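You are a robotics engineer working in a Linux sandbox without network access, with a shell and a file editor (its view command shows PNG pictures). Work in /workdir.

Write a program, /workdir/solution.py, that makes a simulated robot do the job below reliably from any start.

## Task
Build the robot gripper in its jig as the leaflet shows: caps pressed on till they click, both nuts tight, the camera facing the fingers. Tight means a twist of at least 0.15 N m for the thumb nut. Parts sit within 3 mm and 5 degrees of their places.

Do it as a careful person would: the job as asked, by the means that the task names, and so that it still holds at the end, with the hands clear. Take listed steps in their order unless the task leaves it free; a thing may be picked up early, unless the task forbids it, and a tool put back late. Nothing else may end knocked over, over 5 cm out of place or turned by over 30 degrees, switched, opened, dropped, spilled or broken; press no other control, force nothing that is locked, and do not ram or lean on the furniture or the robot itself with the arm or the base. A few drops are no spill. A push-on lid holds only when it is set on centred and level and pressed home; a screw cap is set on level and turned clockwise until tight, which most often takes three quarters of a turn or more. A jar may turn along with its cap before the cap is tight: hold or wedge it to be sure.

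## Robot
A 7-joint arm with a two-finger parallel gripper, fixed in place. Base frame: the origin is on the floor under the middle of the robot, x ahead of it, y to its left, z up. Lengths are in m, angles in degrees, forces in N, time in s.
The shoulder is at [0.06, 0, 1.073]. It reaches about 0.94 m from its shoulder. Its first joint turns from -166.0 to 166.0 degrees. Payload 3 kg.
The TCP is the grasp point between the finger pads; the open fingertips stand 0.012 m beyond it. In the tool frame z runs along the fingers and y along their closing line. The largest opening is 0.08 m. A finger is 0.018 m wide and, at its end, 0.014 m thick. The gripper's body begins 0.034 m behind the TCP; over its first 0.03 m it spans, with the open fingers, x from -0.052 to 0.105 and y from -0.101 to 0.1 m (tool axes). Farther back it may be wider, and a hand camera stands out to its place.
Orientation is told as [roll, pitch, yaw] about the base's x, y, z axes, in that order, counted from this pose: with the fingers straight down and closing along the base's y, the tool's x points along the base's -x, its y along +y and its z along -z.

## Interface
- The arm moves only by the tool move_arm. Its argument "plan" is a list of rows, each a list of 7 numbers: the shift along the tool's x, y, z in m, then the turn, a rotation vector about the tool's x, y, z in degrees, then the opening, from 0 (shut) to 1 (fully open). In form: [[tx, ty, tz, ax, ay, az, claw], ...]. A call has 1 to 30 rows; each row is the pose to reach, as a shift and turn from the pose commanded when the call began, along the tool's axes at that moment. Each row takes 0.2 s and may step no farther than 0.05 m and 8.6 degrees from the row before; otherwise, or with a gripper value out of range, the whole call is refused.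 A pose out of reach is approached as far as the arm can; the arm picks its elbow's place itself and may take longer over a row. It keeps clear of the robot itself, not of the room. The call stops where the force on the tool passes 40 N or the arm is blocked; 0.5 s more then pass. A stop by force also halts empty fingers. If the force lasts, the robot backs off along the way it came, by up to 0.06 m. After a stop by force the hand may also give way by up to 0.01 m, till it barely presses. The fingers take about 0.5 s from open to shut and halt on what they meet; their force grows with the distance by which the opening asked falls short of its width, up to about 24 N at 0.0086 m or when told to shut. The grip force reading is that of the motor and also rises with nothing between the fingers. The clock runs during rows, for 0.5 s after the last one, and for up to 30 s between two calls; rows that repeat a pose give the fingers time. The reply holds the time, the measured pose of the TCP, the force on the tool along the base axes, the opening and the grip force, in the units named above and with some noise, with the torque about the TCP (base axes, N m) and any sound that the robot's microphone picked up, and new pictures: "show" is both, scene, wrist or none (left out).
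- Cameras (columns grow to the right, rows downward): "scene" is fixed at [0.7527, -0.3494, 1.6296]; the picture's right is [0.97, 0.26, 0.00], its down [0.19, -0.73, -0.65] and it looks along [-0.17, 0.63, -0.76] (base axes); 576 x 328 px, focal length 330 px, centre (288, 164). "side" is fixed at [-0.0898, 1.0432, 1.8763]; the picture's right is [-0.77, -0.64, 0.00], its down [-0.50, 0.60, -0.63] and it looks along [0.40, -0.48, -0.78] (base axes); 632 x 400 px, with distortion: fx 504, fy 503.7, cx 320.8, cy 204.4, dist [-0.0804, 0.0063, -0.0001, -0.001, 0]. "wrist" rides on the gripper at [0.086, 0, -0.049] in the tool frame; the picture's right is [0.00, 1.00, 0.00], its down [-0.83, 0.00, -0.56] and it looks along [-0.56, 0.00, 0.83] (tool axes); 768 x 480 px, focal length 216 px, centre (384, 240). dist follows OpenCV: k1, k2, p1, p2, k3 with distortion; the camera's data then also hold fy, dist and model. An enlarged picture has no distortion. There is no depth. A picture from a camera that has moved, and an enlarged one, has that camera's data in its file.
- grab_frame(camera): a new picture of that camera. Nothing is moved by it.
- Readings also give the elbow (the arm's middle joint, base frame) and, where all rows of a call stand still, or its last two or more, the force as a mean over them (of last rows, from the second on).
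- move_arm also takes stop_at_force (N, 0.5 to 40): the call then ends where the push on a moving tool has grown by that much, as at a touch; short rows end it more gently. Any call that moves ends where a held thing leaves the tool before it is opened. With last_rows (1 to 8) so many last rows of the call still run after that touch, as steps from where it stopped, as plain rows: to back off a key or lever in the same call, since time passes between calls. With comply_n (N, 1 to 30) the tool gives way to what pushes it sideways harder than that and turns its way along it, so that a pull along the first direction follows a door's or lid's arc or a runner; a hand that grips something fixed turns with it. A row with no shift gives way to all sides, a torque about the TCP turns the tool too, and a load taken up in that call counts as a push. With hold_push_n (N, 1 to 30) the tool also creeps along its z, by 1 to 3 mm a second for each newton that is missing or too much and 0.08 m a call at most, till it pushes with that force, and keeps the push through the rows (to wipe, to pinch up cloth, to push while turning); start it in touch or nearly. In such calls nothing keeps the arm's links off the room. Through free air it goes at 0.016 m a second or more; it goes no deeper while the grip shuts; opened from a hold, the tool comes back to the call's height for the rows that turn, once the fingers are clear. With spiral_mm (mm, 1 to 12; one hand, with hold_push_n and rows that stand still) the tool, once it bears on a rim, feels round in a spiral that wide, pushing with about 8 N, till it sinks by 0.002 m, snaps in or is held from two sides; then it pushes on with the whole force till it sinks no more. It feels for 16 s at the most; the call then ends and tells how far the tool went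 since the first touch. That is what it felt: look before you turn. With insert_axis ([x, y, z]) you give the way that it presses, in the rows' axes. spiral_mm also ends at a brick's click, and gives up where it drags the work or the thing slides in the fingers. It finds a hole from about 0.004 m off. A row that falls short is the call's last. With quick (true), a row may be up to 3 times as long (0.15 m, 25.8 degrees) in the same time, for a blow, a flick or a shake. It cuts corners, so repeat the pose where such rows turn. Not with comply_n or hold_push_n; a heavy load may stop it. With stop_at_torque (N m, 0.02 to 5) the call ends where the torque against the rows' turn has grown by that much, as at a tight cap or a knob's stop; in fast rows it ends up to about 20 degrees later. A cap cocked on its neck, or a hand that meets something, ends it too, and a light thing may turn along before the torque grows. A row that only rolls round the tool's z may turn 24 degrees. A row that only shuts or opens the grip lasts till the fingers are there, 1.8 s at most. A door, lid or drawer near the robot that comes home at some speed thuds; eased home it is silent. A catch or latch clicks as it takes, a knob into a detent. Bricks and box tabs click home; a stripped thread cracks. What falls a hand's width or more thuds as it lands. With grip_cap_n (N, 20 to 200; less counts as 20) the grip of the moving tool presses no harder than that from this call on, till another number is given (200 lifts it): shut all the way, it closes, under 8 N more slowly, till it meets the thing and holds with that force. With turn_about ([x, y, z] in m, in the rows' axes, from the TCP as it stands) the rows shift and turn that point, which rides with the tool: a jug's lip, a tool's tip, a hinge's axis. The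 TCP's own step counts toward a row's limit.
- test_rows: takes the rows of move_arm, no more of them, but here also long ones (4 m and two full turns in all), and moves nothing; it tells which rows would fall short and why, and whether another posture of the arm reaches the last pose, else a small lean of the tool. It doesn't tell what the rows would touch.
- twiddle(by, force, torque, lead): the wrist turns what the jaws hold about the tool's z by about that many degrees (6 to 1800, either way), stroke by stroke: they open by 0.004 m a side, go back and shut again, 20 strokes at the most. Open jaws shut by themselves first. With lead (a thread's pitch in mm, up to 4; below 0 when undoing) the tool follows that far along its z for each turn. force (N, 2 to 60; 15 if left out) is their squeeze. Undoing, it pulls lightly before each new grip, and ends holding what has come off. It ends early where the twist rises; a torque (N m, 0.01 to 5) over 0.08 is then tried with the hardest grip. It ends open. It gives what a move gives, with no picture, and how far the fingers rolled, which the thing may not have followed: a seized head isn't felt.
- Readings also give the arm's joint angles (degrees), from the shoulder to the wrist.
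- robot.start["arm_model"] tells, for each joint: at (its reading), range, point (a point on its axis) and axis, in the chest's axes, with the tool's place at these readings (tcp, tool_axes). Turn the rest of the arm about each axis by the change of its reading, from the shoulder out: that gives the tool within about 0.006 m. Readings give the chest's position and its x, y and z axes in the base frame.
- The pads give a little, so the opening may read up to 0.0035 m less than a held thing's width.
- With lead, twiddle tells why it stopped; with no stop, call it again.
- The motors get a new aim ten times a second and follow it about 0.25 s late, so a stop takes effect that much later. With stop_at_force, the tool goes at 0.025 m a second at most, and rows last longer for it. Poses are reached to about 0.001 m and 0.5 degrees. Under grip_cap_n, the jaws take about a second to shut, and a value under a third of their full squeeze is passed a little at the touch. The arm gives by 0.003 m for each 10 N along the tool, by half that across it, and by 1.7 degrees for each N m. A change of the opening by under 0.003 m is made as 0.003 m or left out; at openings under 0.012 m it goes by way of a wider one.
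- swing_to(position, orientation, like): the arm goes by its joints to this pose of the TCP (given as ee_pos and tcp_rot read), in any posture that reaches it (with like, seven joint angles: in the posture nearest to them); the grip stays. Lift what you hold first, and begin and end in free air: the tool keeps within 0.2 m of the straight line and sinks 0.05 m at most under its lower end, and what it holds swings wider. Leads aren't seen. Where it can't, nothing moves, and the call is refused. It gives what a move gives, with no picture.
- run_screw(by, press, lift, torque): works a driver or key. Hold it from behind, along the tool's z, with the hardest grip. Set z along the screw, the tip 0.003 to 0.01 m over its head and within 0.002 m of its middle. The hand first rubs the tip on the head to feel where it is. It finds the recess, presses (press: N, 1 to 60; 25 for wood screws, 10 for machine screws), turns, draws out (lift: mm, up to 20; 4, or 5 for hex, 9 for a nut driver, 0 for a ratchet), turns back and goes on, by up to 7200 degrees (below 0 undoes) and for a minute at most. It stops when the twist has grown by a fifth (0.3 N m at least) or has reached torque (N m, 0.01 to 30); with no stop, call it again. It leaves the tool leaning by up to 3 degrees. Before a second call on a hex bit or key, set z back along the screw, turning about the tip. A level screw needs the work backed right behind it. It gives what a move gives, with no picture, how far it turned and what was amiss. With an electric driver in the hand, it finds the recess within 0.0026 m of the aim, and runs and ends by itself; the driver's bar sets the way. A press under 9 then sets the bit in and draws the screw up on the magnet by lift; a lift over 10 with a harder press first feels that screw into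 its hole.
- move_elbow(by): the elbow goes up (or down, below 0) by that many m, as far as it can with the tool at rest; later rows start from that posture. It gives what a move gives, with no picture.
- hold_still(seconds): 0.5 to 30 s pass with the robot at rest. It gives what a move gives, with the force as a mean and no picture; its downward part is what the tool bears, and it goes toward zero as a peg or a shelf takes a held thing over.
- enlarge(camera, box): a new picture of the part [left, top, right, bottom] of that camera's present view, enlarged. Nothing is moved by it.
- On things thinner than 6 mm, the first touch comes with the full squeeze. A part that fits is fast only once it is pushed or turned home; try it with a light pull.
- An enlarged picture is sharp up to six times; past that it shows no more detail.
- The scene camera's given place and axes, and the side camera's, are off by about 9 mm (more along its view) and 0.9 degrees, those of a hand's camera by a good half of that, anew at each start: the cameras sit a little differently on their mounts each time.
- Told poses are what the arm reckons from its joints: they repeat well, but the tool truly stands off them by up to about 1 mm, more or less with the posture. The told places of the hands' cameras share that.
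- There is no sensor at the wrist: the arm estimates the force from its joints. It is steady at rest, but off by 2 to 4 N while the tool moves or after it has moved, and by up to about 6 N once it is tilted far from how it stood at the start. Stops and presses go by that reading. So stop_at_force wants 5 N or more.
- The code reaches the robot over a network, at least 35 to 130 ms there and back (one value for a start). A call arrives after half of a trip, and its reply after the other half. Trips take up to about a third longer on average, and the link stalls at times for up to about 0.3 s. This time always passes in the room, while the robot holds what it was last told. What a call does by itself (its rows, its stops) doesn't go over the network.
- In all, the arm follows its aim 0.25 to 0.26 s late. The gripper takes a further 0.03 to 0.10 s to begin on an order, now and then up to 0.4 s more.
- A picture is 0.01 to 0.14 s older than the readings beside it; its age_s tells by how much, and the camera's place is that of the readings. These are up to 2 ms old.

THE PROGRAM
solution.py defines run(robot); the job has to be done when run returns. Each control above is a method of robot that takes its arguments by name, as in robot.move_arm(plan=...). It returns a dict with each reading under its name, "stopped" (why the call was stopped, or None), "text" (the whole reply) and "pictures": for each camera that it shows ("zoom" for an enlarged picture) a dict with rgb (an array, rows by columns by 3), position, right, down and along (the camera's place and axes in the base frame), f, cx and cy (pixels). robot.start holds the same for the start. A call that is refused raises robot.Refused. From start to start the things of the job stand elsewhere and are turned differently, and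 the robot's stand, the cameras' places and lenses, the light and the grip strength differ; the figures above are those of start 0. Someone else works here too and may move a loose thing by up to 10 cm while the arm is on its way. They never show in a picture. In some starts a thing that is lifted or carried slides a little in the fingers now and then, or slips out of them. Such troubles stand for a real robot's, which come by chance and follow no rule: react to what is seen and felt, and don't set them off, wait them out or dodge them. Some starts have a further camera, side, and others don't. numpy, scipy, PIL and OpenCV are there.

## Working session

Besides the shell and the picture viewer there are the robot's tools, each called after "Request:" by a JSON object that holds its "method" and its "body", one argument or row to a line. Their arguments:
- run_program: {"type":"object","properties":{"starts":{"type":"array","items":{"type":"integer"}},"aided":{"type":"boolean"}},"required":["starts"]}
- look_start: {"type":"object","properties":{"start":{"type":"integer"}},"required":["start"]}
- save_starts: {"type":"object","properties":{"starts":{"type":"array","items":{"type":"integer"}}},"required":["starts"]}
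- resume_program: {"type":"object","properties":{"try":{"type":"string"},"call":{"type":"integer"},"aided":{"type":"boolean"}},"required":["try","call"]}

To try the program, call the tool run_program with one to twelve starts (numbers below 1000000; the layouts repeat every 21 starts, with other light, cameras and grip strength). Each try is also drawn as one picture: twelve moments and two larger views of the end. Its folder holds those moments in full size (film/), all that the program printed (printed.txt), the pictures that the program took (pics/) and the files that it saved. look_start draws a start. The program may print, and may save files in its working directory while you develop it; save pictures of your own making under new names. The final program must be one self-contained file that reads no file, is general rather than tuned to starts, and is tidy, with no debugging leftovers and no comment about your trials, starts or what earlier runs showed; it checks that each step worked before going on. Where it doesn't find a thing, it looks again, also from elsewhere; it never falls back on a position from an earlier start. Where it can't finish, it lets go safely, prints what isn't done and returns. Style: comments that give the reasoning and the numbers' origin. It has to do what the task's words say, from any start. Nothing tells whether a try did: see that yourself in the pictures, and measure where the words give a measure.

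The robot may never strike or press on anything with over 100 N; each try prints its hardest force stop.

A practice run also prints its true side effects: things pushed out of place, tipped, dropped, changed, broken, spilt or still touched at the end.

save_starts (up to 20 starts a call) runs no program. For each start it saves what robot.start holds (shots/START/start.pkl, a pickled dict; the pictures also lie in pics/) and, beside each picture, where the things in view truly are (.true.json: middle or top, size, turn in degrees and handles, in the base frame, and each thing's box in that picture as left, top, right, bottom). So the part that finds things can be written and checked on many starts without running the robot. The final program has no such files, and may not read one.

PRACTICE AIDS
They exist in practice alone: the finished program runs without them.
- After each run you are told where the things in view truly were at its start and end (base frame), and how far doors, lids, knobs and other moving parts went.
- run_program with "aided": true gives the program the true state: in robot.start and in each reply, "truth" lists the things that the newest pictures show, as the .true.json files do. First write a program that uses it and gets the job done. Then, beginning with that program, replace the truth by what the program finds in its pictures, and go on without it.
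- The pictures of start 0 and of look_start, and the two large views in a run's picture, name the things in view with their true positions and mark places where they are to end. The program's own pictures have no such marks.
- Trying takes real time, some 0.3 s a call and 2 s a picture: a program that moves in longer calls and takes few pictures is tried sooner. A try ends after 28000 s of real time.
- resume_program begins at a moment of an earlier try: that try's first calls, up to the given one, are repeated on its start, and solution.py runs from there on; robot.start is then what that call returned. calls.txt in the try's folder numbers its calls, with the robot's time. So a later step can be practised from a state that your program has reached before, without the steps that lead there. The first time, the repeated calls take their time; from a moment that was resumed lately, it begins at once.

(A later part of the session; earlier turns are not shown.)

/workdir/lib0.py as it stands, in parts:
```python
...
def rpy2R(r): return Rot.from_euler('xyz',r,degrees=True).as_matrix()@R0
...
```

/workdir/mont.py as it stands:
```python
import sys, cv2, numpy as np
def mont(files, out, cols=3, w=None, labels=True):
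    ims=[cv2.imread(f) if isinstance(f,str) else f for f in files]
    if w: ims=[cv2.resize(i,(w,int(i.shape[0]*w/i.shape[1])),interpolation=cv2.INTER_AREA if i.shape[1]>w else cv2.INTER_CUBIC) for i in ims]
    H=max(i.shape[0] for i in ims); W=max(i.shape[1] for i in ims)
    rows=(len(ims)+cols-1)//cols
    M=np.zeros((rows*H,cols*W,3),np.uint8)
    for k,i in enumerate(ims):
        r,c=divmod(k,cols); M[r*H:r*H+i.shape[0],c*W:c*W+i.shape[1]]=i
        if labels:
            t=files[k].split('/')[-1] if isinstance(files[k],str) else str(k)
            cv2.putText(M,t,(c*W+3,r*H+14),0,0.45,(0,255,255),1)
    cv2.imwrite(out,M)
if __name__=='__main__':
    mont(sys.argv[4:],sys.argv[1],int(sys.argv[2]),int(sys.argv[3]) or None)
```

View /workdir/v/a.png

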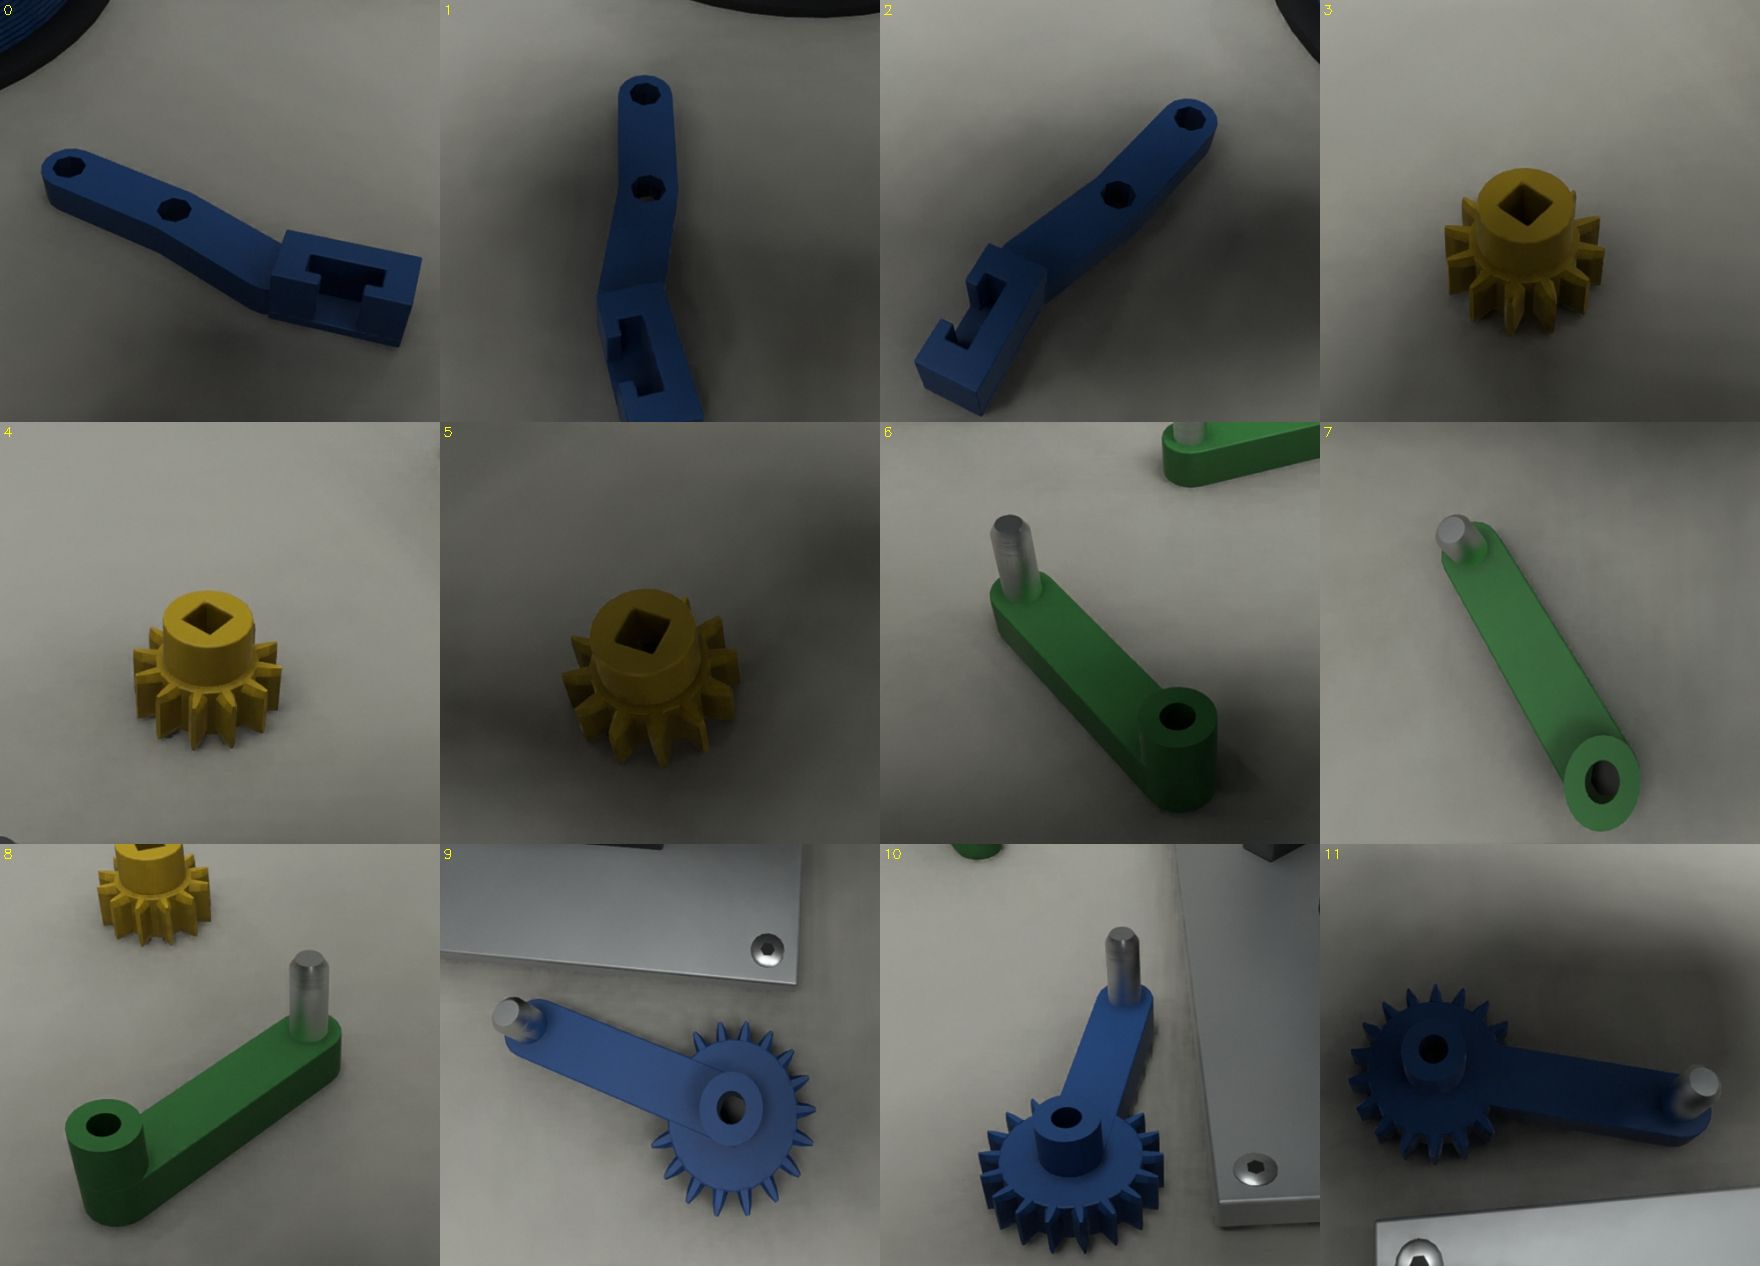

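View /workdir/v/b.png

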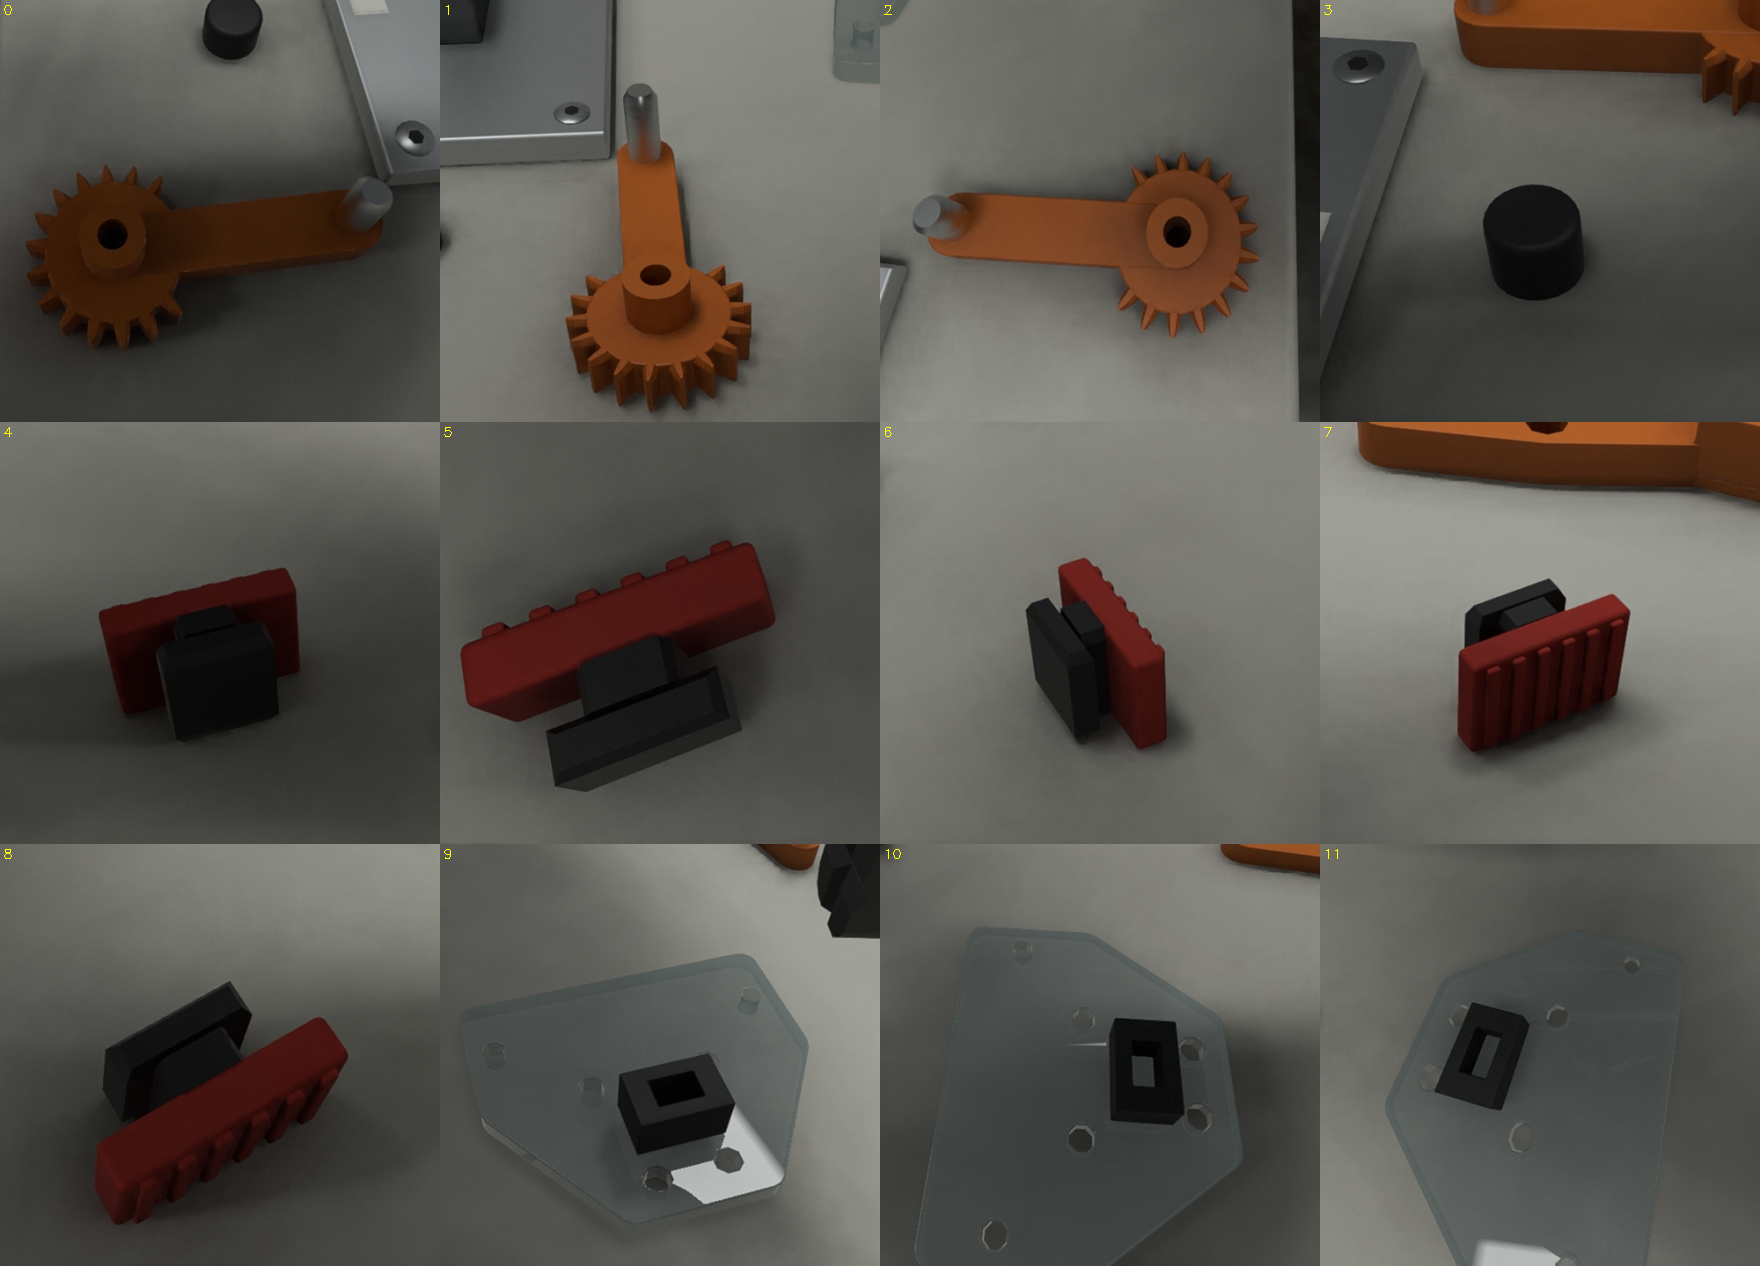

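```bash
cd /workdir; cat > meas.py <<'E'
import pickle,numpy as np,cv2
from scipy.optimize import least_squares
from scipy.spatial.transform import Rotation as Rot
from lib0 import rpy2R
S=pickle.load(open('runs/004_start0/survey0.pkl','rb'))
def cam(p,c):
    R=np.stack([p['right'],p['down'],p['along']],1); u,_,vt=np.linalg.svd(R); R=u@vt
    return p['position']+R@c[:3]*1e-3, R@Rot.from_rotvec(c[3:6],degrees=True).as_matrix()
def pr(p,c,P):
    t,R=cam(p,c); d=(P-t)@R
    return np.stack([p['cx']+p['f']*d[...,0]/d[...,2]-.5,p['cy']+p['f']*d[...,1]/d[...,2]-.5],-1)
def tri(obs,c):
    A=np.zeros((3,3));b=np.zeros(3)
    for p,uv in obs:
        t,R=cam(p,c); d=R@[(uv[0]+.5-p['cx'])/p['f'],(uv[1]+.5-p['cy'])/p['f'],1]; d/=np.linalg.norm(d)
        M=np.eye(3)-np.outer(d,d); A+=M;b+=M@t
    return np.linalg.solve(A,b)
E
python3 - <<'E'
import sys; sys.path.insert(0,'/workdir')
from meas import *
J=S['jig']
pts={'FL':{0:(285,113),2:(149,387),3:(290,171),5:(515,267)},'FR':{0:(511,101),1:(241,238),4:(648,436)},'NR':{1:(520,222),2:(566,136),4:(92,473)},
'NL':{1:(612,473),2:(653,355),4:(161,199),5:(209,287)},'pL':{0:(334,438),1:(539,407),5:(237,335),2:(559,258),3:(337,358)},'pR':{4:(185,360),0:(547,425),2:(521,137),3:(547,351)}}
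ob={k:[(J[i],(767-u,479-v)) for i,(u,v) in d.items()] for k,d in pts.items()}
# frame pin tops
F=S['frame']
fp={'gL':{0:(358,250),1:(369,205),2:(373,174),3:(265,145),4:(275,155),5:(277,142)},'gR':{0:(222,246),1:(329,336),2:(331,255),3:(373,174),4:(201,257),5:(207,209)},
'uL':{0:(325,359),1:(479,279),2:(478,220),3:(330,93),4:(180,125)},'uR':{0:(240,356),1:(467,362),2:(463,270),3:(387,107),4:(136,172)}}
for k,d in fp.items(): ob[k]=[(F[i],(767-84-u,479-v)) for i,(u,v) in d.items()]
def res(c):
    r=[]
    for k,o in ob.items():
        P=tri(o,c)
        r+=[pr(p,c,P)-uv for p,uv in o]
    return np.r_[np.concatenate(r),c[:3]/10,c[3:]]
s=least_squares(res,np.zeros(6),loss='soft_l1',diff_step=None,x_scale=1); print(s.x,np.sqrt(np.mean(s.fun**2)))
for k,o in ob.items(): 
    P=tri(o,s.x); print(k,(P*1e3).round(1),np.round([np.linalg.norm(pr(p,s.x,P)-uv) for p,uv in o],1))
np.save('cal0.npy',s.x)
E
```

```text
[-1.54193178  1.25131968  3.06575796 -0.28849587 -0.02281978 -0.22458297] 19.532197714181642
FL [594.5 503.2 738.3] [1.4 0.7 0.9 0.2]
FR [701.8 395.6 739.6] [1.3 0.7 0.8]
NR [535.2 230.3 740.2] [0.5 0.6 0.9]
NL [428.2 337.2 739.2] [2.2 1.1 1.  0.9]
pL [484.4 342.9 772.1] [1.6 1.  1.4 2.9 0.4]
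pR [541.9 284.2 770.9] [0.4 2.2 2.  0.5]
gL [339.2 537.1 791.5] [59.1 29.5 22.1 36.6 73.3 41.3]
gR [348.4 527.6 772.7] [53.8 48.4 23.2 33.9 83.  51.8]
uL [373.2 546.8 784.6] [27.3 15.3  5.2 14.9 43.8]
uR [378.9 538.2 777.8] [23.2 21.3  7.  13.7 49.4]
```

```bash
cd /workdir; cat > cal_a.py <<'E'
from meas import *
J=S['jig']
pts={'FL':{0:(285,113),2:(149,387),3:(290,171),5:(515,267)},'FR':{0:(511,101),1:(241,238),4:(648,436)},'NR':{1:(520,222),2:(566,136),4:(92,473)},
'NL':{1:(612,473),2:(653,355),4:(161,199),5:(209,287)},'pL':{0:(334,438),1:(539,407),5:(237,335),2:(559,258),3:(337,358)},'pR':{4:(185,360),0:(547,425),2:(521,137),3:(547,351)}}
ob={k:[(J[i],(767-u,479-v)) for i,(u,v) in d.items()] for k,d in pts.items()}
F=S['frame']
fp={'gL':{0:(358,250),1:(369,205),2:(373,174),3:(265,145),4:(201,257),5:(207,209)},'gR':{0:(222,246),1:(329,336),2:(331,255),3:(373,174),4:(275,155),5:(277,142)},
'uL':{0:(325,359),1:(479,279),2:(478,220),3:(330,93),4:(136,172)},'uR':{0:(240,356),1:(467,362),2:(463,270),3:(387,107),4:(180,125)},
'sL':{0:(450,168),1:(331,99),2:(334,86),3:(155,138),4:(197,410)},'sR':{0:(140,159),2:(212,267),3:(438,217),4:(374,115),5:(378,96)},
'hL':{0:(408,222),1:(261,141),2:(258,196),3:(145,321),4:(309,445),5:(313,418)},'hR':{0:(185,216),1:(156,351),2:(151,355),3:(382,404),4:(418,211),5:(434,251)},
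'w1':{0:(333,240),1:(255,211),2:(252,252),3:(262,286)},'w2':{0:(219,238),3:(373,320),4:(379,233)},'w3':{1:(301,230),2:(303,266),4:(280,297),5:(288,319)},'w4':{1:(257,347),4:(335,201),5:(340,243)},}
for k,d in fp.items(): ob[k]=[(F[i],(767-84-u,479-v)) for i,(u,v) in d.items()]
def res(c):
    r=[]
    for k,o in ob.items():
        P=tri(o,c)
        r+=[pr(p,c,P)-uv for p,uv in o]
    return np.r_[np.concatenate(r).ravel(),c[:3]/10,c[3:]]
s=least_squares(res,np.zeros(6),loss='soft_l1',x_scale=1); print(s.x,np.sqrt(np.mean(s.fun**2)))
c=s.x; W={k:tri(o,c)*1e3 for k,o in ob.items()}
def frame(a,b,o):
    x=W[b]-W[a]; x[2]=0; x/=np.linalg.norm(x); R=np.array([x,[-x[1],x[0],0],[0,0,1]]); o=o.copy(); o[2]=735; print(o,np.degrees(np.arctan2(x[1],x[0]))); return lambda P:R@(P-o)
fj=frame('NL','NR',(W['pL']+W['pR'])/2); ff=frame('hL','hR',(W['gL']+W['gR'])/2)
for k,o in ob.items(): 
    print(k,(fj if k in pts else ff)(W[k]).round(1),np.round([np.linalg.norm(pr(p,c,W[k]/1e3)-uv) for p,uv in o],1))
np.save('cal0.npy',s.x)
E
python3 cal_a.py
```

```text
[-2.91089677  2.28864188  1.14182369 -0.42105099  0.32646594 -0.32653403] 3.196124810020717
[513.52220674 313.41966629 735.        ] -44.77216947267644
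[343.99342839 532.55893826 735.        ] -71.90919713527128
FL [-76.7 191.4   6.6] [1.3 0.6 1.  0.1]
FR [ 75.1 190.8   7.7] [0.7 0.5 0.3]
NR [ 74.4 -43.1   8.1] [0.5 0.4 0.5]
NL [-76.6 -43.1   7.1] [3.7 0.5 0.6 1.4]
pL [-41.    0.4  39.5] [1.4 1.1 0.5 3.  0.5]
pR [41.  -0.4 38.4] [0.8 1.8 2.3 1.1]
gL [-18.    0.   47.8] [0.8 0.9 0.5 0.1 1.6 0.9]
gR [18.  -0.  47.9] [0.1 1.  0.6 1.9 1.  0.3]
uL [-10.   33.8  48. ] [1.4 0.5 1.4 0.1 0.5]
uR [10.1 33.9 47.7] [0.8 0.7 1.1 0.7 1.5]
sL [-42.5 -21.9  57.6] [0.9 0.8 1.4 0.5 1.2]
sR [ 42.4 -21.8  57.9] [0.7 0.7 1.2 2.  1.4]
hL [-39.9 -49.9   7.3] [1.  0.6 0.3 1.  1.8 0.5]
hR [ 42.1 -49.9   7.3] [0.6 1.2 0.6 0.7 0.5 0.2]
w1 [ -8.3 -34.   16.6] [13.4  9.7 12.9 15.4]
w2 [ 27.  -34.1  17.1] [ 8.  20.8 20.3]
w3 [-11.9 -20.6   6.3] [2.1 2.4 1.2 5.5]
w4 [ 28.2 -19.5   6.6] [1.  1.3 1.1]
```

```bash
cd /workdir; cat >> meas.py <<'E'
C=np.load('cal0.npy')
def ortho(p,o,yaw,z,ext,s=6,c=None,grid=10,gain=None):
    """top view of plane z (mm over table) in part frame o(mm),yaw; ext=(x0,x1,y0,y1)"""
    c=C if c is None else c
    xs=np.arange(ext[0],ext[1],1/s); ys=np.arange(ext[3],ext[2],-1/s)
    X,Y=np.meshgrid(xs,ys); a=np.radians(yaw)
    P=np.stack([o[0]+X*np.cos(a)-Y*np.sin(a),o[1]+X*np.sin(a)+Y*np.cos(a),X*0+735.6+z],-1)/1e3
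    uv=pr(p,c,P).astype(np.float32)
    im=cv2.remap(p['rgb'][...,::-1],uv[...,0],uv[...,1],cv2.INTER_CUBIC)
    im=(255*(im/255.)**(gain or 0.55)).astype(np.uint8)
    ov=im.copy()
    for x in range(int(np.ceil(ext[0]/grid))*grid,int(ext[1])+1,grid):
        u=int(round((x-ext[0])*s)); cv2.line(ov,(u,0),(u,im.shape[0]),(0,0,255) if x==0 else (0,255,255),1); cv2.putText(im,str(x),(u+2,im.shape[0]-4),0,.4,(255,0,255),1)
    for y in range(int(np.ceil(ext[2]/grid))*grid,int(ext[3])+1,grid):
        v=int(round((ext[3]-y)*s)); cv2.line(ov,(0,v),(im.shape[1],v),(0,0,255) if y==0 else (0,255,255),1); cv2.putText(im,str(y),(2,v-2),0,.4,(255,0,255),1)
    return cv2.addWeighted(im,.75,ov,.25,0)
E
python3 - <<'E'
from meas import *
from mont import mont
J=S['jig']; o=(513.5,313.4); 
a=np.radians(-44.9); o=(513.5-np.sin(a)*50,313.4+np.cos(a)*50)
print(o)
F=S['frame']
mont([ortho(J[4],o,-44.9,52,(-80,80,-10,150),5),ortho(J[0],o,-44.9,52,(-80,80,-10,150),5),ortho(J[5],o,-44.9,30,(-80,80,-100,60),5),ortho(F[1],(344,532.6),-71.9,6,(-65,65,-85,50),6)],'v/a.png',2,labels=False)
E
```

```text
(np.float64(548.793578533934), np.float64(348.81699188622645))
```

View /workdir/v/a.png

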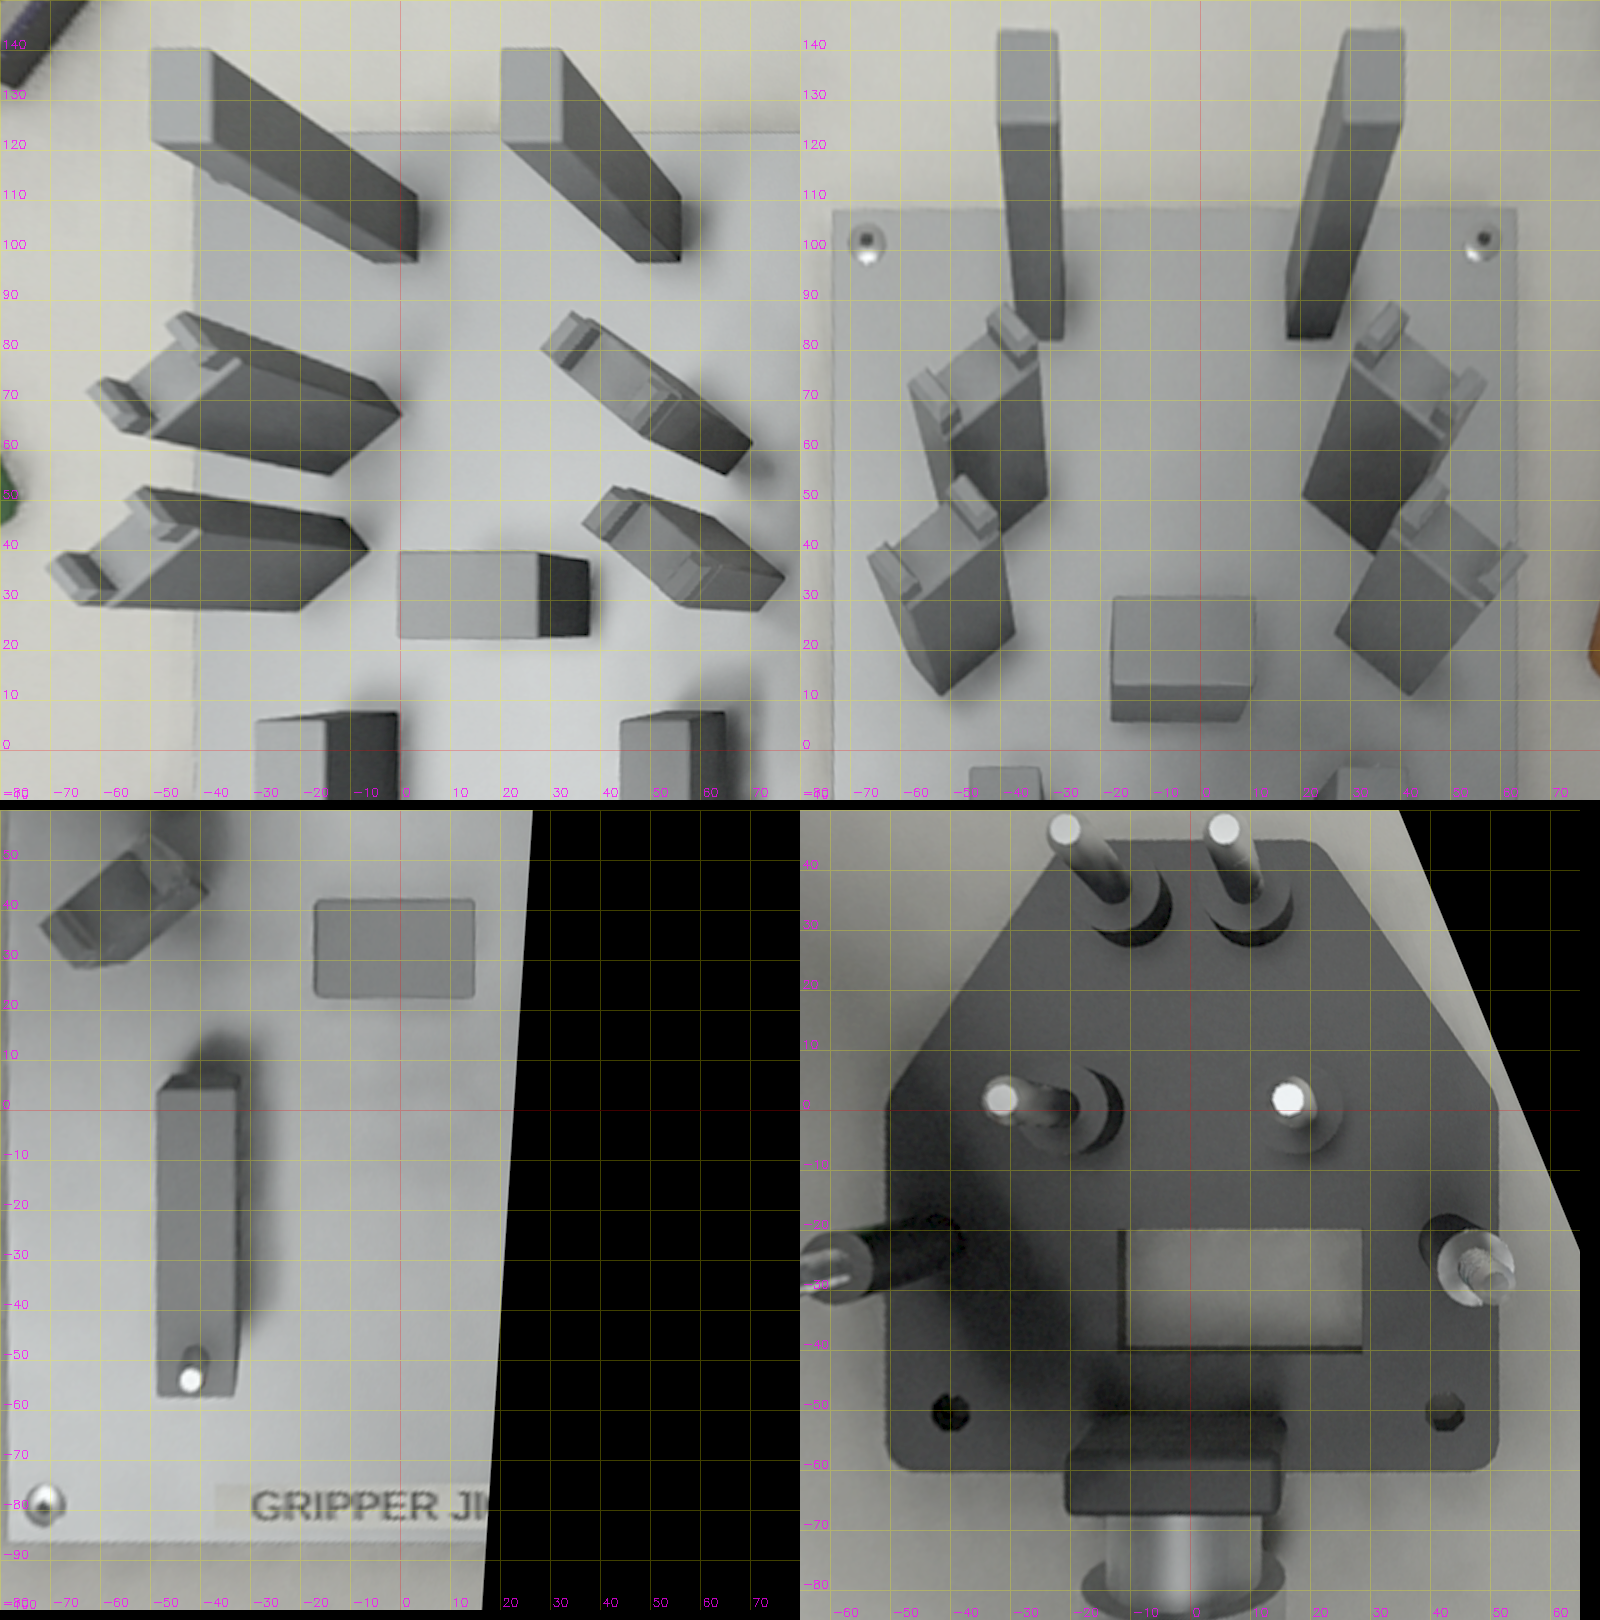

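```bash
cd /workdir; mkdir -p src; cat > src/10_geom.py <<'E'
# ---------------------------------------------------------------- poses
# Inside the program lengths are in mm and angles in degrees; a pose is a 4 x 4 matrix.

def pose(x=0.0, y=0.0, z=0.0, yaw=0.0):
    c, s = math.cos(math.radians(yaw)), math.sin(math.radians(yaw))
    return np.array([[c, -s, 0, x], [s, c, 0, y], [0, 0, 1, z], [0, 0, 0, 1.0]])


def twist(v):
    """The pose of a shift v[:3] and a rotation vector v[3:]."""
    T = np.eye(4)
    T[:3, :3] = cv2.Rodrigues(np.radians(np.asarray(v[3:6], float)))[0]
    T[:3, 3] = v[:3]
    return T


def untwist(T):
    return np.r_[T[:3, 3], Rotation.from_matrix(T[:3, :3]).as_rotvec(degrees=True)]


def inv(T):
    out = np.eye(4)
    out[:3, :3] = T[:3, :3].T
    out[:3, 3] = -T[:3, :3].T @ T[:3, 3]
    return out


def apply(T, points):
    return np.asarray(points, float) @ T[:3, :3].T + T[:3, 3]


def wrap(angle, period=360.0):
    return (angle + period / 2) % period - period / 2


def yaw_of(T):
    return math.degrees(math.atan2(T[1, 0], T[0, 0]))


def tilt_of(T):
    return math.degrees(math.acos(np.clip(T[2, 2], -1, 1)))


def heading(angle):
    return np.array([math.cos(math.radians(angle)), math.sin(math.radians(angle))])


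# ---------------------------------------------------------------- shapes
# A shape is a set of convex solids, each given by its corner points, and of rims (the edges of holes).

def ring(x, y, r, n=24, phase=0.0):
    a = np.radians(phase + np.arange(n) * 360.0 / n)
    return np.c_[x + r * np.cos(a), y + r * np.sin(a)]


def rect(x0, x1, y0, y1):
    return np.array([[x0, y0], [x1, y0], [x1, y1], [x0, y1]], float)


def rounded(outline, r):
    """A counter-clockwise convex outline with its corners rounded to radius r."""
    outline, out = np.asarray(outline, float), []
    for k, p in enumerate(outline):
        d0, d1 = p - outline[k - 1], outline[(k + 1) % len(outline)] - p
        a0 = math.degrees(math.atan2(-d0[0], d0[1]))
        turn = (math.degrees(math.atan2(-d1[0], d1[1])) - a0) % 360
        centre = p - heading(a0 + turn / 2) * r / math.cos(math.radians(turn / 2))
        out += [centre + r * heading(a0 + turn * t) for t in np.linspace(0, 1, 6)]
    return np.array(out)


def level(outline, z):
    return np.c_[outline, np.full(len(outline), float(z))]


def prism(outline, z0, z1):
    return np.r_[level(outline, z0), level(outline, z1)]


def box(x0, x1, y0, y1, z0, z1):
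    return prism(rect(x0, x1, y0, y1), z0, z1)


def rod(x, y, r, z0, z1):
    return prism(ring(x, y, r), z0, z1)


def pin(x, y, r, z0, z1, taper, bevel):
    """A rod whose last `taper` mm narrow by `bevel` mm all round."""
    return np.r_[rod(x, y, r, z0, z1 - taper), level(ring(x, y, r - bevel), z1)]


def lying_rod(r, y0, y1, z):
    return rod(0, z, r, y0, y1)[:, [0, 2, 1]]


class Shape:
    """Solids and rims, with their edges cut into samples that can be looked for in a picture."""

    def __init__(self, solids, rims=()):
        self.colours = [colour for colour, _ in solids]
        self.solids = [np.asarray(points, float) for _, points in solids]
        self.corners = np.concatenate(self.solids + list(rims))
        self.centres = np.array([(s.min(0) + s.max(0)) / 2 for s in self.solids])
        self.radii = np.array([np.linalg.norm(s - c, axis=1).max() for s, c in zip(self.solids, self.centres)])
        self.planes, edges, first = [], [], 0
        for k, points in enumerate(self.solids):
            hull = ConvexHull(points)
            self.planes.append(np.unique(hull.equations.round(5), axis=0))
            normals = hull.equations[:, :3]
            for i, neighbours in enumerate(hull.neighbors):
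                for corner, j in enumerate(neighbours):
                    if j > i and normals[i] @ normals[j] < 0.9999:
                        a, b = np.delete(hull.simplices[i], corner) + first
                        edges.append((a, b, k, normals[i], normals[j]))
            first += len(points)
        for rim in rims:
            for i, p in enumerate(rim):
                j = (i + 1) % len(rim)
                inward = np.cross([0, 0, 1], rim[j] - p)
                edges.append((first + i, first + j, -1, np.array([0, 0, 1.0]), inward / np.linalg.norm(inward)))
            first += len(rim)
        self._sample(*(np.array(column) for column in zip(*edges)))

    def _sample(self, a, b, owner, n1, n2):
        length = np.linalg.norm(self.corners[b] - self.corners[a], axis=1)
        step = np.clip(np.ptp(self.corners, axis=0).max() / 90, 0.5, 1.5)
        count = np.maximum(1, np.round(length / step)).astype(int)
        e = np.repeat(np.arange(len(a)), count)
        t = (np.concatenate([np.arange(n) for n in count]) + 0.5) / count[e]
        a, b, owner, n1, n2 = a[e], b[e], owner[e], n1[e], n2[e]
        along = self.corners[b] - self.corners[a]
        points = self.corners[a] + along * t[:, None]
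        # Where two solids join flush, or one is sunk in the other, there is no edge to be seen.
        cos = (n1 * n2).sum(1, keepdims=True)
        sin = np.sqrt(np.maximum(1 - cos ** 2, 1e-6))
        covered1 = self.contains(points + 0.1 * n1 - 0.1 * (n2 - cos * n1) / sin)
        covered2 = self.contains(points + 0.1 * n2 - 0.1 * (n1 - cos * n2) / sin)
        crease = (covered1 ^ covered2) & self.contains(points + 0.1 * (n1 + n2))
        keep = (owner < 0) | ~(covered1 | covered2) | crease
        self.ends, self.share, self.owner = np.c_[a, b][keep], t[keep], owner[keep]
        self.points, self.tangents = points[keep], (along / length[e, None])[keep]
        self.n1, self.n2, self.crease = n1[keep], n2[keep], crease[keep]
        self.sharp = cos[keep, 0] < 0.8      # flatter edges belong to a round face and show only in outline

    def contains(self, points, margin=0.0):
        inside = np.zeros(len(points), bool)
        for planes, centre, radius in zip(self.planes, self.centres, self.radii):
            near = np.flatnonzero(((points - centre) ** 2).sum(1) < (radius + margin) ** 2)
            inside[near] |= (points[near] @ planes[:, :3].T + planes[:, 3]).max(1) < margin
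        return inside

    def hides(self, eye, points, margin):
        """Which points does this shape, grown by margin, hide from the eye?"""
        rays = points - eye
        reach = np.linalg.norm(rays, axis=1)
        rays = rays / reach[:, None]
        offsets = self.centres - eye
        near = (offsets ** 2).sum(1) - (rays @ offsets.T) ** 2 < (self.radii + abs(margin)) ** 2
        hidden = np.zeros(len(points), bool)
        for k in np.flatnonzero(near.any(0)):
            if self.colours[k] == "clear":
                continue
            i = np.flatnonzero(near[:, k] & ~hidden)
            planes = self.planes[k]
            slope = rays[i] @ planes[:, :3].T
            cut = (margin - planes[:, :3] @ eye - planes[:, 3]) / np.where(np.abs(slope) < 1e-9, 1e-9, slope)
            enter = np.where(slope <= -1e-9, cut, 0).max(1)
            leave = np.where(slope > -1e-9, cut, np.inf).min(1)
            hidden[i] = (enter < leave) & (enter < reach[i] - 0.3 - 3 * max(margin, 0))
        return hidden


E
cat > src/30_fit.py <<'E'
# ---------------------------------------------------------------- fitting shapes to pictures

class Picture:
    """A picture of the hand's camera, with the tool's pose and the camera's told pose when it was taken."""

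    def __init__(self, data, width=80.0):
        self.rgb, self.f, self.cx, self.cy = data["rgb"], data["f"], data["cx"] - 0.5, data["cy"] - 0.5
        self.told = np.eye(4)
        u, _, vt = np.linalg.svd(np.stack([data["right"], data["down"], data["along"]], 1))
        self.told[:3, :3], self.told[:3, 3] = u @ vt, 1000 * np.asarray(data["position"])
        self.tool = self.told @ inv(CAMERA_MOUNT)
        self.camera = self.told
        self.width = width
        self.size = np.array(self.rgb.shape[1::-1])
        self._blurred = {}

    def blurred(self, sigma):
        """The picture with its shadows lifted (black parts have edges too) and blurred by about sigma pixels."""
        step = max(0, round(2 * math.log2(max(sigma, 0.1))))
        if step not in self._blurred:
            lifted = np.sqrt((self.rgb.astype(np.float32) + 8) / 263)
            self._blurred[step] = cv2.GaussianBlur(lifted, (0, 0), 0.9 * 2 ** (step / 2))
        return self._blurred[step]

    def pixels(self, seen):
        """Where points given in the camera's axes lie in the picture."""
        return seen[..., :2] * (self.f / np.maximum(seen[..., 2:], 1.0)) + (self.cx, self.cy)

    def project(self, points):
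        return self.pixels(apply(inv(self.camera), points))

    def ray(self, u, v):
        return self.camera[:3, :3] @ [(u - self.cx) / self.f, (v - self.cy) / self.f, 1.0]

    def on_level(self, u, v, z):
        ray = self.ray(u, v)
        return self.camera[:3, 3] + ray * (z - self.camera[2, 3]) / ray[2]

    def inside(self, uv, margin=0.0):
        return ((uv >= margin) & (uv <= self.size - 1 - margin)).all(-1)


def sample(image, uv):
    """The image's colours at an array of positions."""
    flat = uv.reshape(-1, 2).astype(np.float32)
    grid = np.r_[flat, np.zeros((-len(flat) % 1024, 2), np.float32)].reshape(-1, 1024, 2)
    out = cv2.remap(image, grid, None, cv2.INTER_LINEAR, borderMode=cv2.BORDER_REPLICATE)
    return out.reshape(grid.shape[0] * 1024, -1)[:len(flat)].reshape(*uv.shape[:-1], -1)


class Edges:
    """The edge samples of a shape that a picture should show. T and the blockers' poses are in the camera's axes."""

    def __init__(self, picture, shape, T, blockers=(), most=700):
        eye = inv(T)[:3, 3]
        view = eye - shape.points
        view /= np.linalg.norm(view, axis=1, keepdims=True)
        a, b = (shape.n1 * view).sum(1), (shape.n2 * view).sum(1)
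        i = np.flatnonzero(np.where(shape.sharp, np.maximum(a, b) > 0.05, a * b < 0))
        seen = apply(T, shape.points[i])
        i = i[(seen[:, 2] > 20) & picture.inside(picture.pixels(seen), 4)]
        i = i[~shape.hides(eye, shape.points[i], -0.03)]
        for other, U in blockers:
            back = inv(U)
            i = i[~other.hides(back[:3, 3], apply(back @ T, shape.points[i]), 0.3)]
        if len(i) > most:
            i = i[np.linspace(0, len(i) - 1, most).astype(int)]
        self.picture, self.index, self.points = picture, i, shape.points[i]
        self.outline = (a * b < 0)[i] & ~shape.crease[i]
        self.tangents = shape.tangents[i]
        self.aim(T)

    def aim(self, T):
        seen = apply(T, self.points)
        self.uv = self.picture.pixels(seen)
        along = self.picture.pixels(seen + 0.1 * self.tangents @ T[:3, :3].T) - self.uv
        self.along = along / np.maximum(np.linalg.norm(along, axis=1, keepdims=True), 1e-9)
        self.across = self.along[:, ::-1] * (1, -1)
        self.scale = self.picture.f / float(np.median(seen[:, 2])) if len(seen) else 1.0     # pixels per mm

    def match(self, reach):
        """Look across each sample, up to reach mm, for the nearest clear step in colour."""
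        span = max(reach * self.scale, 2.5)
        step = max(span / 10, 0.8)
        n = int(span / step) + 2
        offsets = np.arange(-n, n + 1) * step
        line = self.uv[:, None] + offsets[:, None] * self.across[:, None]
        image = self.picture.blurred(step * 0.8)
        profile = sum(sample(image, line + side * 1.8 * step * self.along[:, None]) for side in (-1, 0, 1)) / 3
        slope = np.linalg.norm(profile[:, 2:] - profile[:, :-2], axis=2)
        mid, rows = slope[:, 1:-1], np.arange(len(slope))
        floor = max(0.008, 2.0 * float(np.percentile(slope, 25)))
        peak = (mid >= slope[:, :-2]) & (mid > slope[:, 2:]) & (mid > floor)
        score = peak * np.sqrt(mid) * np.exp(-0.7 * (offsets[2:-2] / span) ** 2)
        k = score.argmax(1)
        left, top, right = slope[rows, k], slope[rows, k + 1], slope[rows, k + 2]
        shift = offsets[k + 2] + step * np.clip(0.5 * (right - left) / np.maximum(2 * top - left - right, 1e-9), -1, 1)
        self.found = self.uv + shift[:, None] * self.across
        self.weight = peak[rows, k] * np.clip(top / (floor + 0.04), 0, 1) * np.where(self.outline, 1.0, 0.5)

    def misses(self, T):
        """By how many mm each sample misses the step that was found for it."""
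        return ((self.picture.pixels(apply(T, self.points)) - self.found) * self.across).sum(1) / self.scale


class Fit:
    """Moves shapes until their edges lie on the pictures' edges.

    sights: (picture, shape, place, blockers), where place(x) is the shape's pose in the camera's axes.
    spread: how far each of the unknowns x may be from zero. reaches: the search widths in mm, wide to narrow.
    Results: x, its standard error, and support: the share of the outline that was found where it should be.
    """

    def __init__(self, sights, spread, reaches=(2.0, 1.2, 0.7, 0.45), start=None):
        spread = np.asarray(spread, float)
        free = np.flatnonzero(spread > 0)
        x = np.zeros(len(spread)) if start is None else np.array(start, float)
        prior = np.diag(1 / spread[free] ** 2)
        normal, self.seen, self.support, self.count = prior, [], 0.0, 0
        for reach in reaches:
            self.seen = [(Edges(picture, shape, place(x), blockers), place)
                         for picture, shape, place, blockers in sights]
            self.seen = [(edges, place) for edges, place in self.seen if len(edges.points) > 5]
            if not self.seen:
                break
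            for edges, _ in self.seen:
                edges.match(reach)
            weight = np.concatenate([edges.weight for edges, _ in self.seen])
            width = np.concatenate([np.full(len(edges.points), max(reach / 3, 0.7 / edges.scale))
                                    for edges, _ in self.seen])
            base = self._misses(x)
            slopes = np.stack([(self._misses(x + 0.01 * np.eye(len(x))[k]) - base) / 0.01 for k in free], 1)
            move = np.zeros(len(free))
            for _ in range(6):
                # Neighbouring samples err alike, so each counts as only a part of a measurement.
                w = 0.3 * weight / width ** 2 / (1 + ((base + slopes @ move) / width) ** 2) ** 2
                normal = slopes.T @ (w[:, None] * slopes) + prior
                move = -np.linalg.solve(normal, slopes.T @ (w * base) + prior @ x[free])
            x[free] += move
            outline = np.concatenate([edges.outline for edges, _ in self.seen])
            hit = (weight > 0) & (np.abs(self._misses(x)) < np.maximum(0.3, 1.4 * width))
            self.support, self.count = float(hit[outline].sum() / max(outline.sum(), 1)), int(hit.sum())
        self.x, self.error = x, np.zeros(len(x))
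        self.error[free] = np.sqrt(np.diag(np.linalg.inv(normal)))

    def _misses(self, x):
        return np.concatenate([edges.misses(place(x)) for edges, place in self.seen])


E
cat > src/00_head.py <<'E'
import math

import cv2
import numpy as np
from scipy.spatial import ConvexHull
from scipy.spatial.transform import Rotation


E
python3 - <<'E'
from meas import *
# nominal mount
out=[]
for n,L in S.items():
    for p in L:
        if 'ee' in p:
            R=rpy2R(p['rot']); Rc=np.stack([p['right'],p['down'],p['along']],1)
            out.append(np.r_[R.T@(p['position']-p['ee'])*1e3,Rot.from_matrix(R.T@Rc).as_matrix().ravel()])
out=np.array(out); print(out.mean(0).round(5),out.std(0).round(4))
for i in range(20):
    s=pickle.load(open(f'shots/{i}/start.pkl','rb')); p=s['pictures']['wrist']
    R=rpy2R(s['tcp_rot']); print((R.T@(p['position']-s['ee_pos'])*1e3).round(1),(R.T@p['along']).round(4),'dist' in p,end='; ')
E
```

```text
[ 8.588253e+01 -1.022400e-01 -4.929747e+01  9.000000e-04 -8.269400e-01
 -5.622900e-01  1.000000e+00  8.100000e-04  4.100000e-04  1.200000e-04
 -5.623000e-01  8.269400e-01] [4.814e-01 4.424e-01 1.577e-01 6.000e-04 3.000e-04 4.000e-04 0.000e+00
 6.000e-04 6.000e-04 5.000e-04 4.000e-04 3.000e-04]
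[ 85.6   0.4 -49.4] [-0.5632 -0.      0.8263] False; [ 86.3   0.5 -49.3] [-5.625e-01 -2.000e-04  8.268e-01] False; [ 85.8   0.5 -49.1] [-0.5634 -0.0021  0.8263] False; [ 86.1   0.  -49.1] [-0.5622  0.001   0.8269] False; [ 86.2   0.4 -49.1] [-0.5614  0.      0.8276] False; [ 85.8   0.6 -49.2] [-5.617e-01 -1.000e-04  8.274e-01] False; [ 86.6  -0.5 -49.1] [-0.5633  0.0016  0.8262] False; [ 86.3  -0.5 -49.3] [-5.619e-01  8.000e-04  8.272e-01] False; [ 86.2   0.6 -49.5] [-5.631e-01 -4.000e-04  8.263e-01] False; [ 85.7   0.  -48.9] [-0.564  -0.0018  0.8258] False; [ 86.   -0.3 -49.3] [-5.639e-01 -8.000e-04  8.258e-01] False; [ 85.5   0.6 -49.3] [-5.624e-01  5.000e-04  8.269e-01] False; [ 86.3   0.3 -49.2] [-5.644e-01 -2.000e-04  8.255e-01] False; [ 86.5   0.  -48.7] [-5.623e-01 -4.000e-04  8.270e-01] False; [ 85.6  -0.3 -49.4] [-5.630e-01 -3.000e-04  8.264e-01] False; [ 86.   -0.9 -49.2] [-0.5616 -0.0014  0.8275] False; [ 86.3  -0.7 -49.3] [-0.5625  0.0011  0.8268] False; [ 86.5   0.  -49.3] [-0.5622  0.0015  0.827 ] False; [ 86.3   0.6 -49.2] [-0.5614 -0.0014  0.8275] False; [ 88.2  -0.1 -47.2] [-5.620e-01 -5.000e-04  8.272e-01] False; 
```

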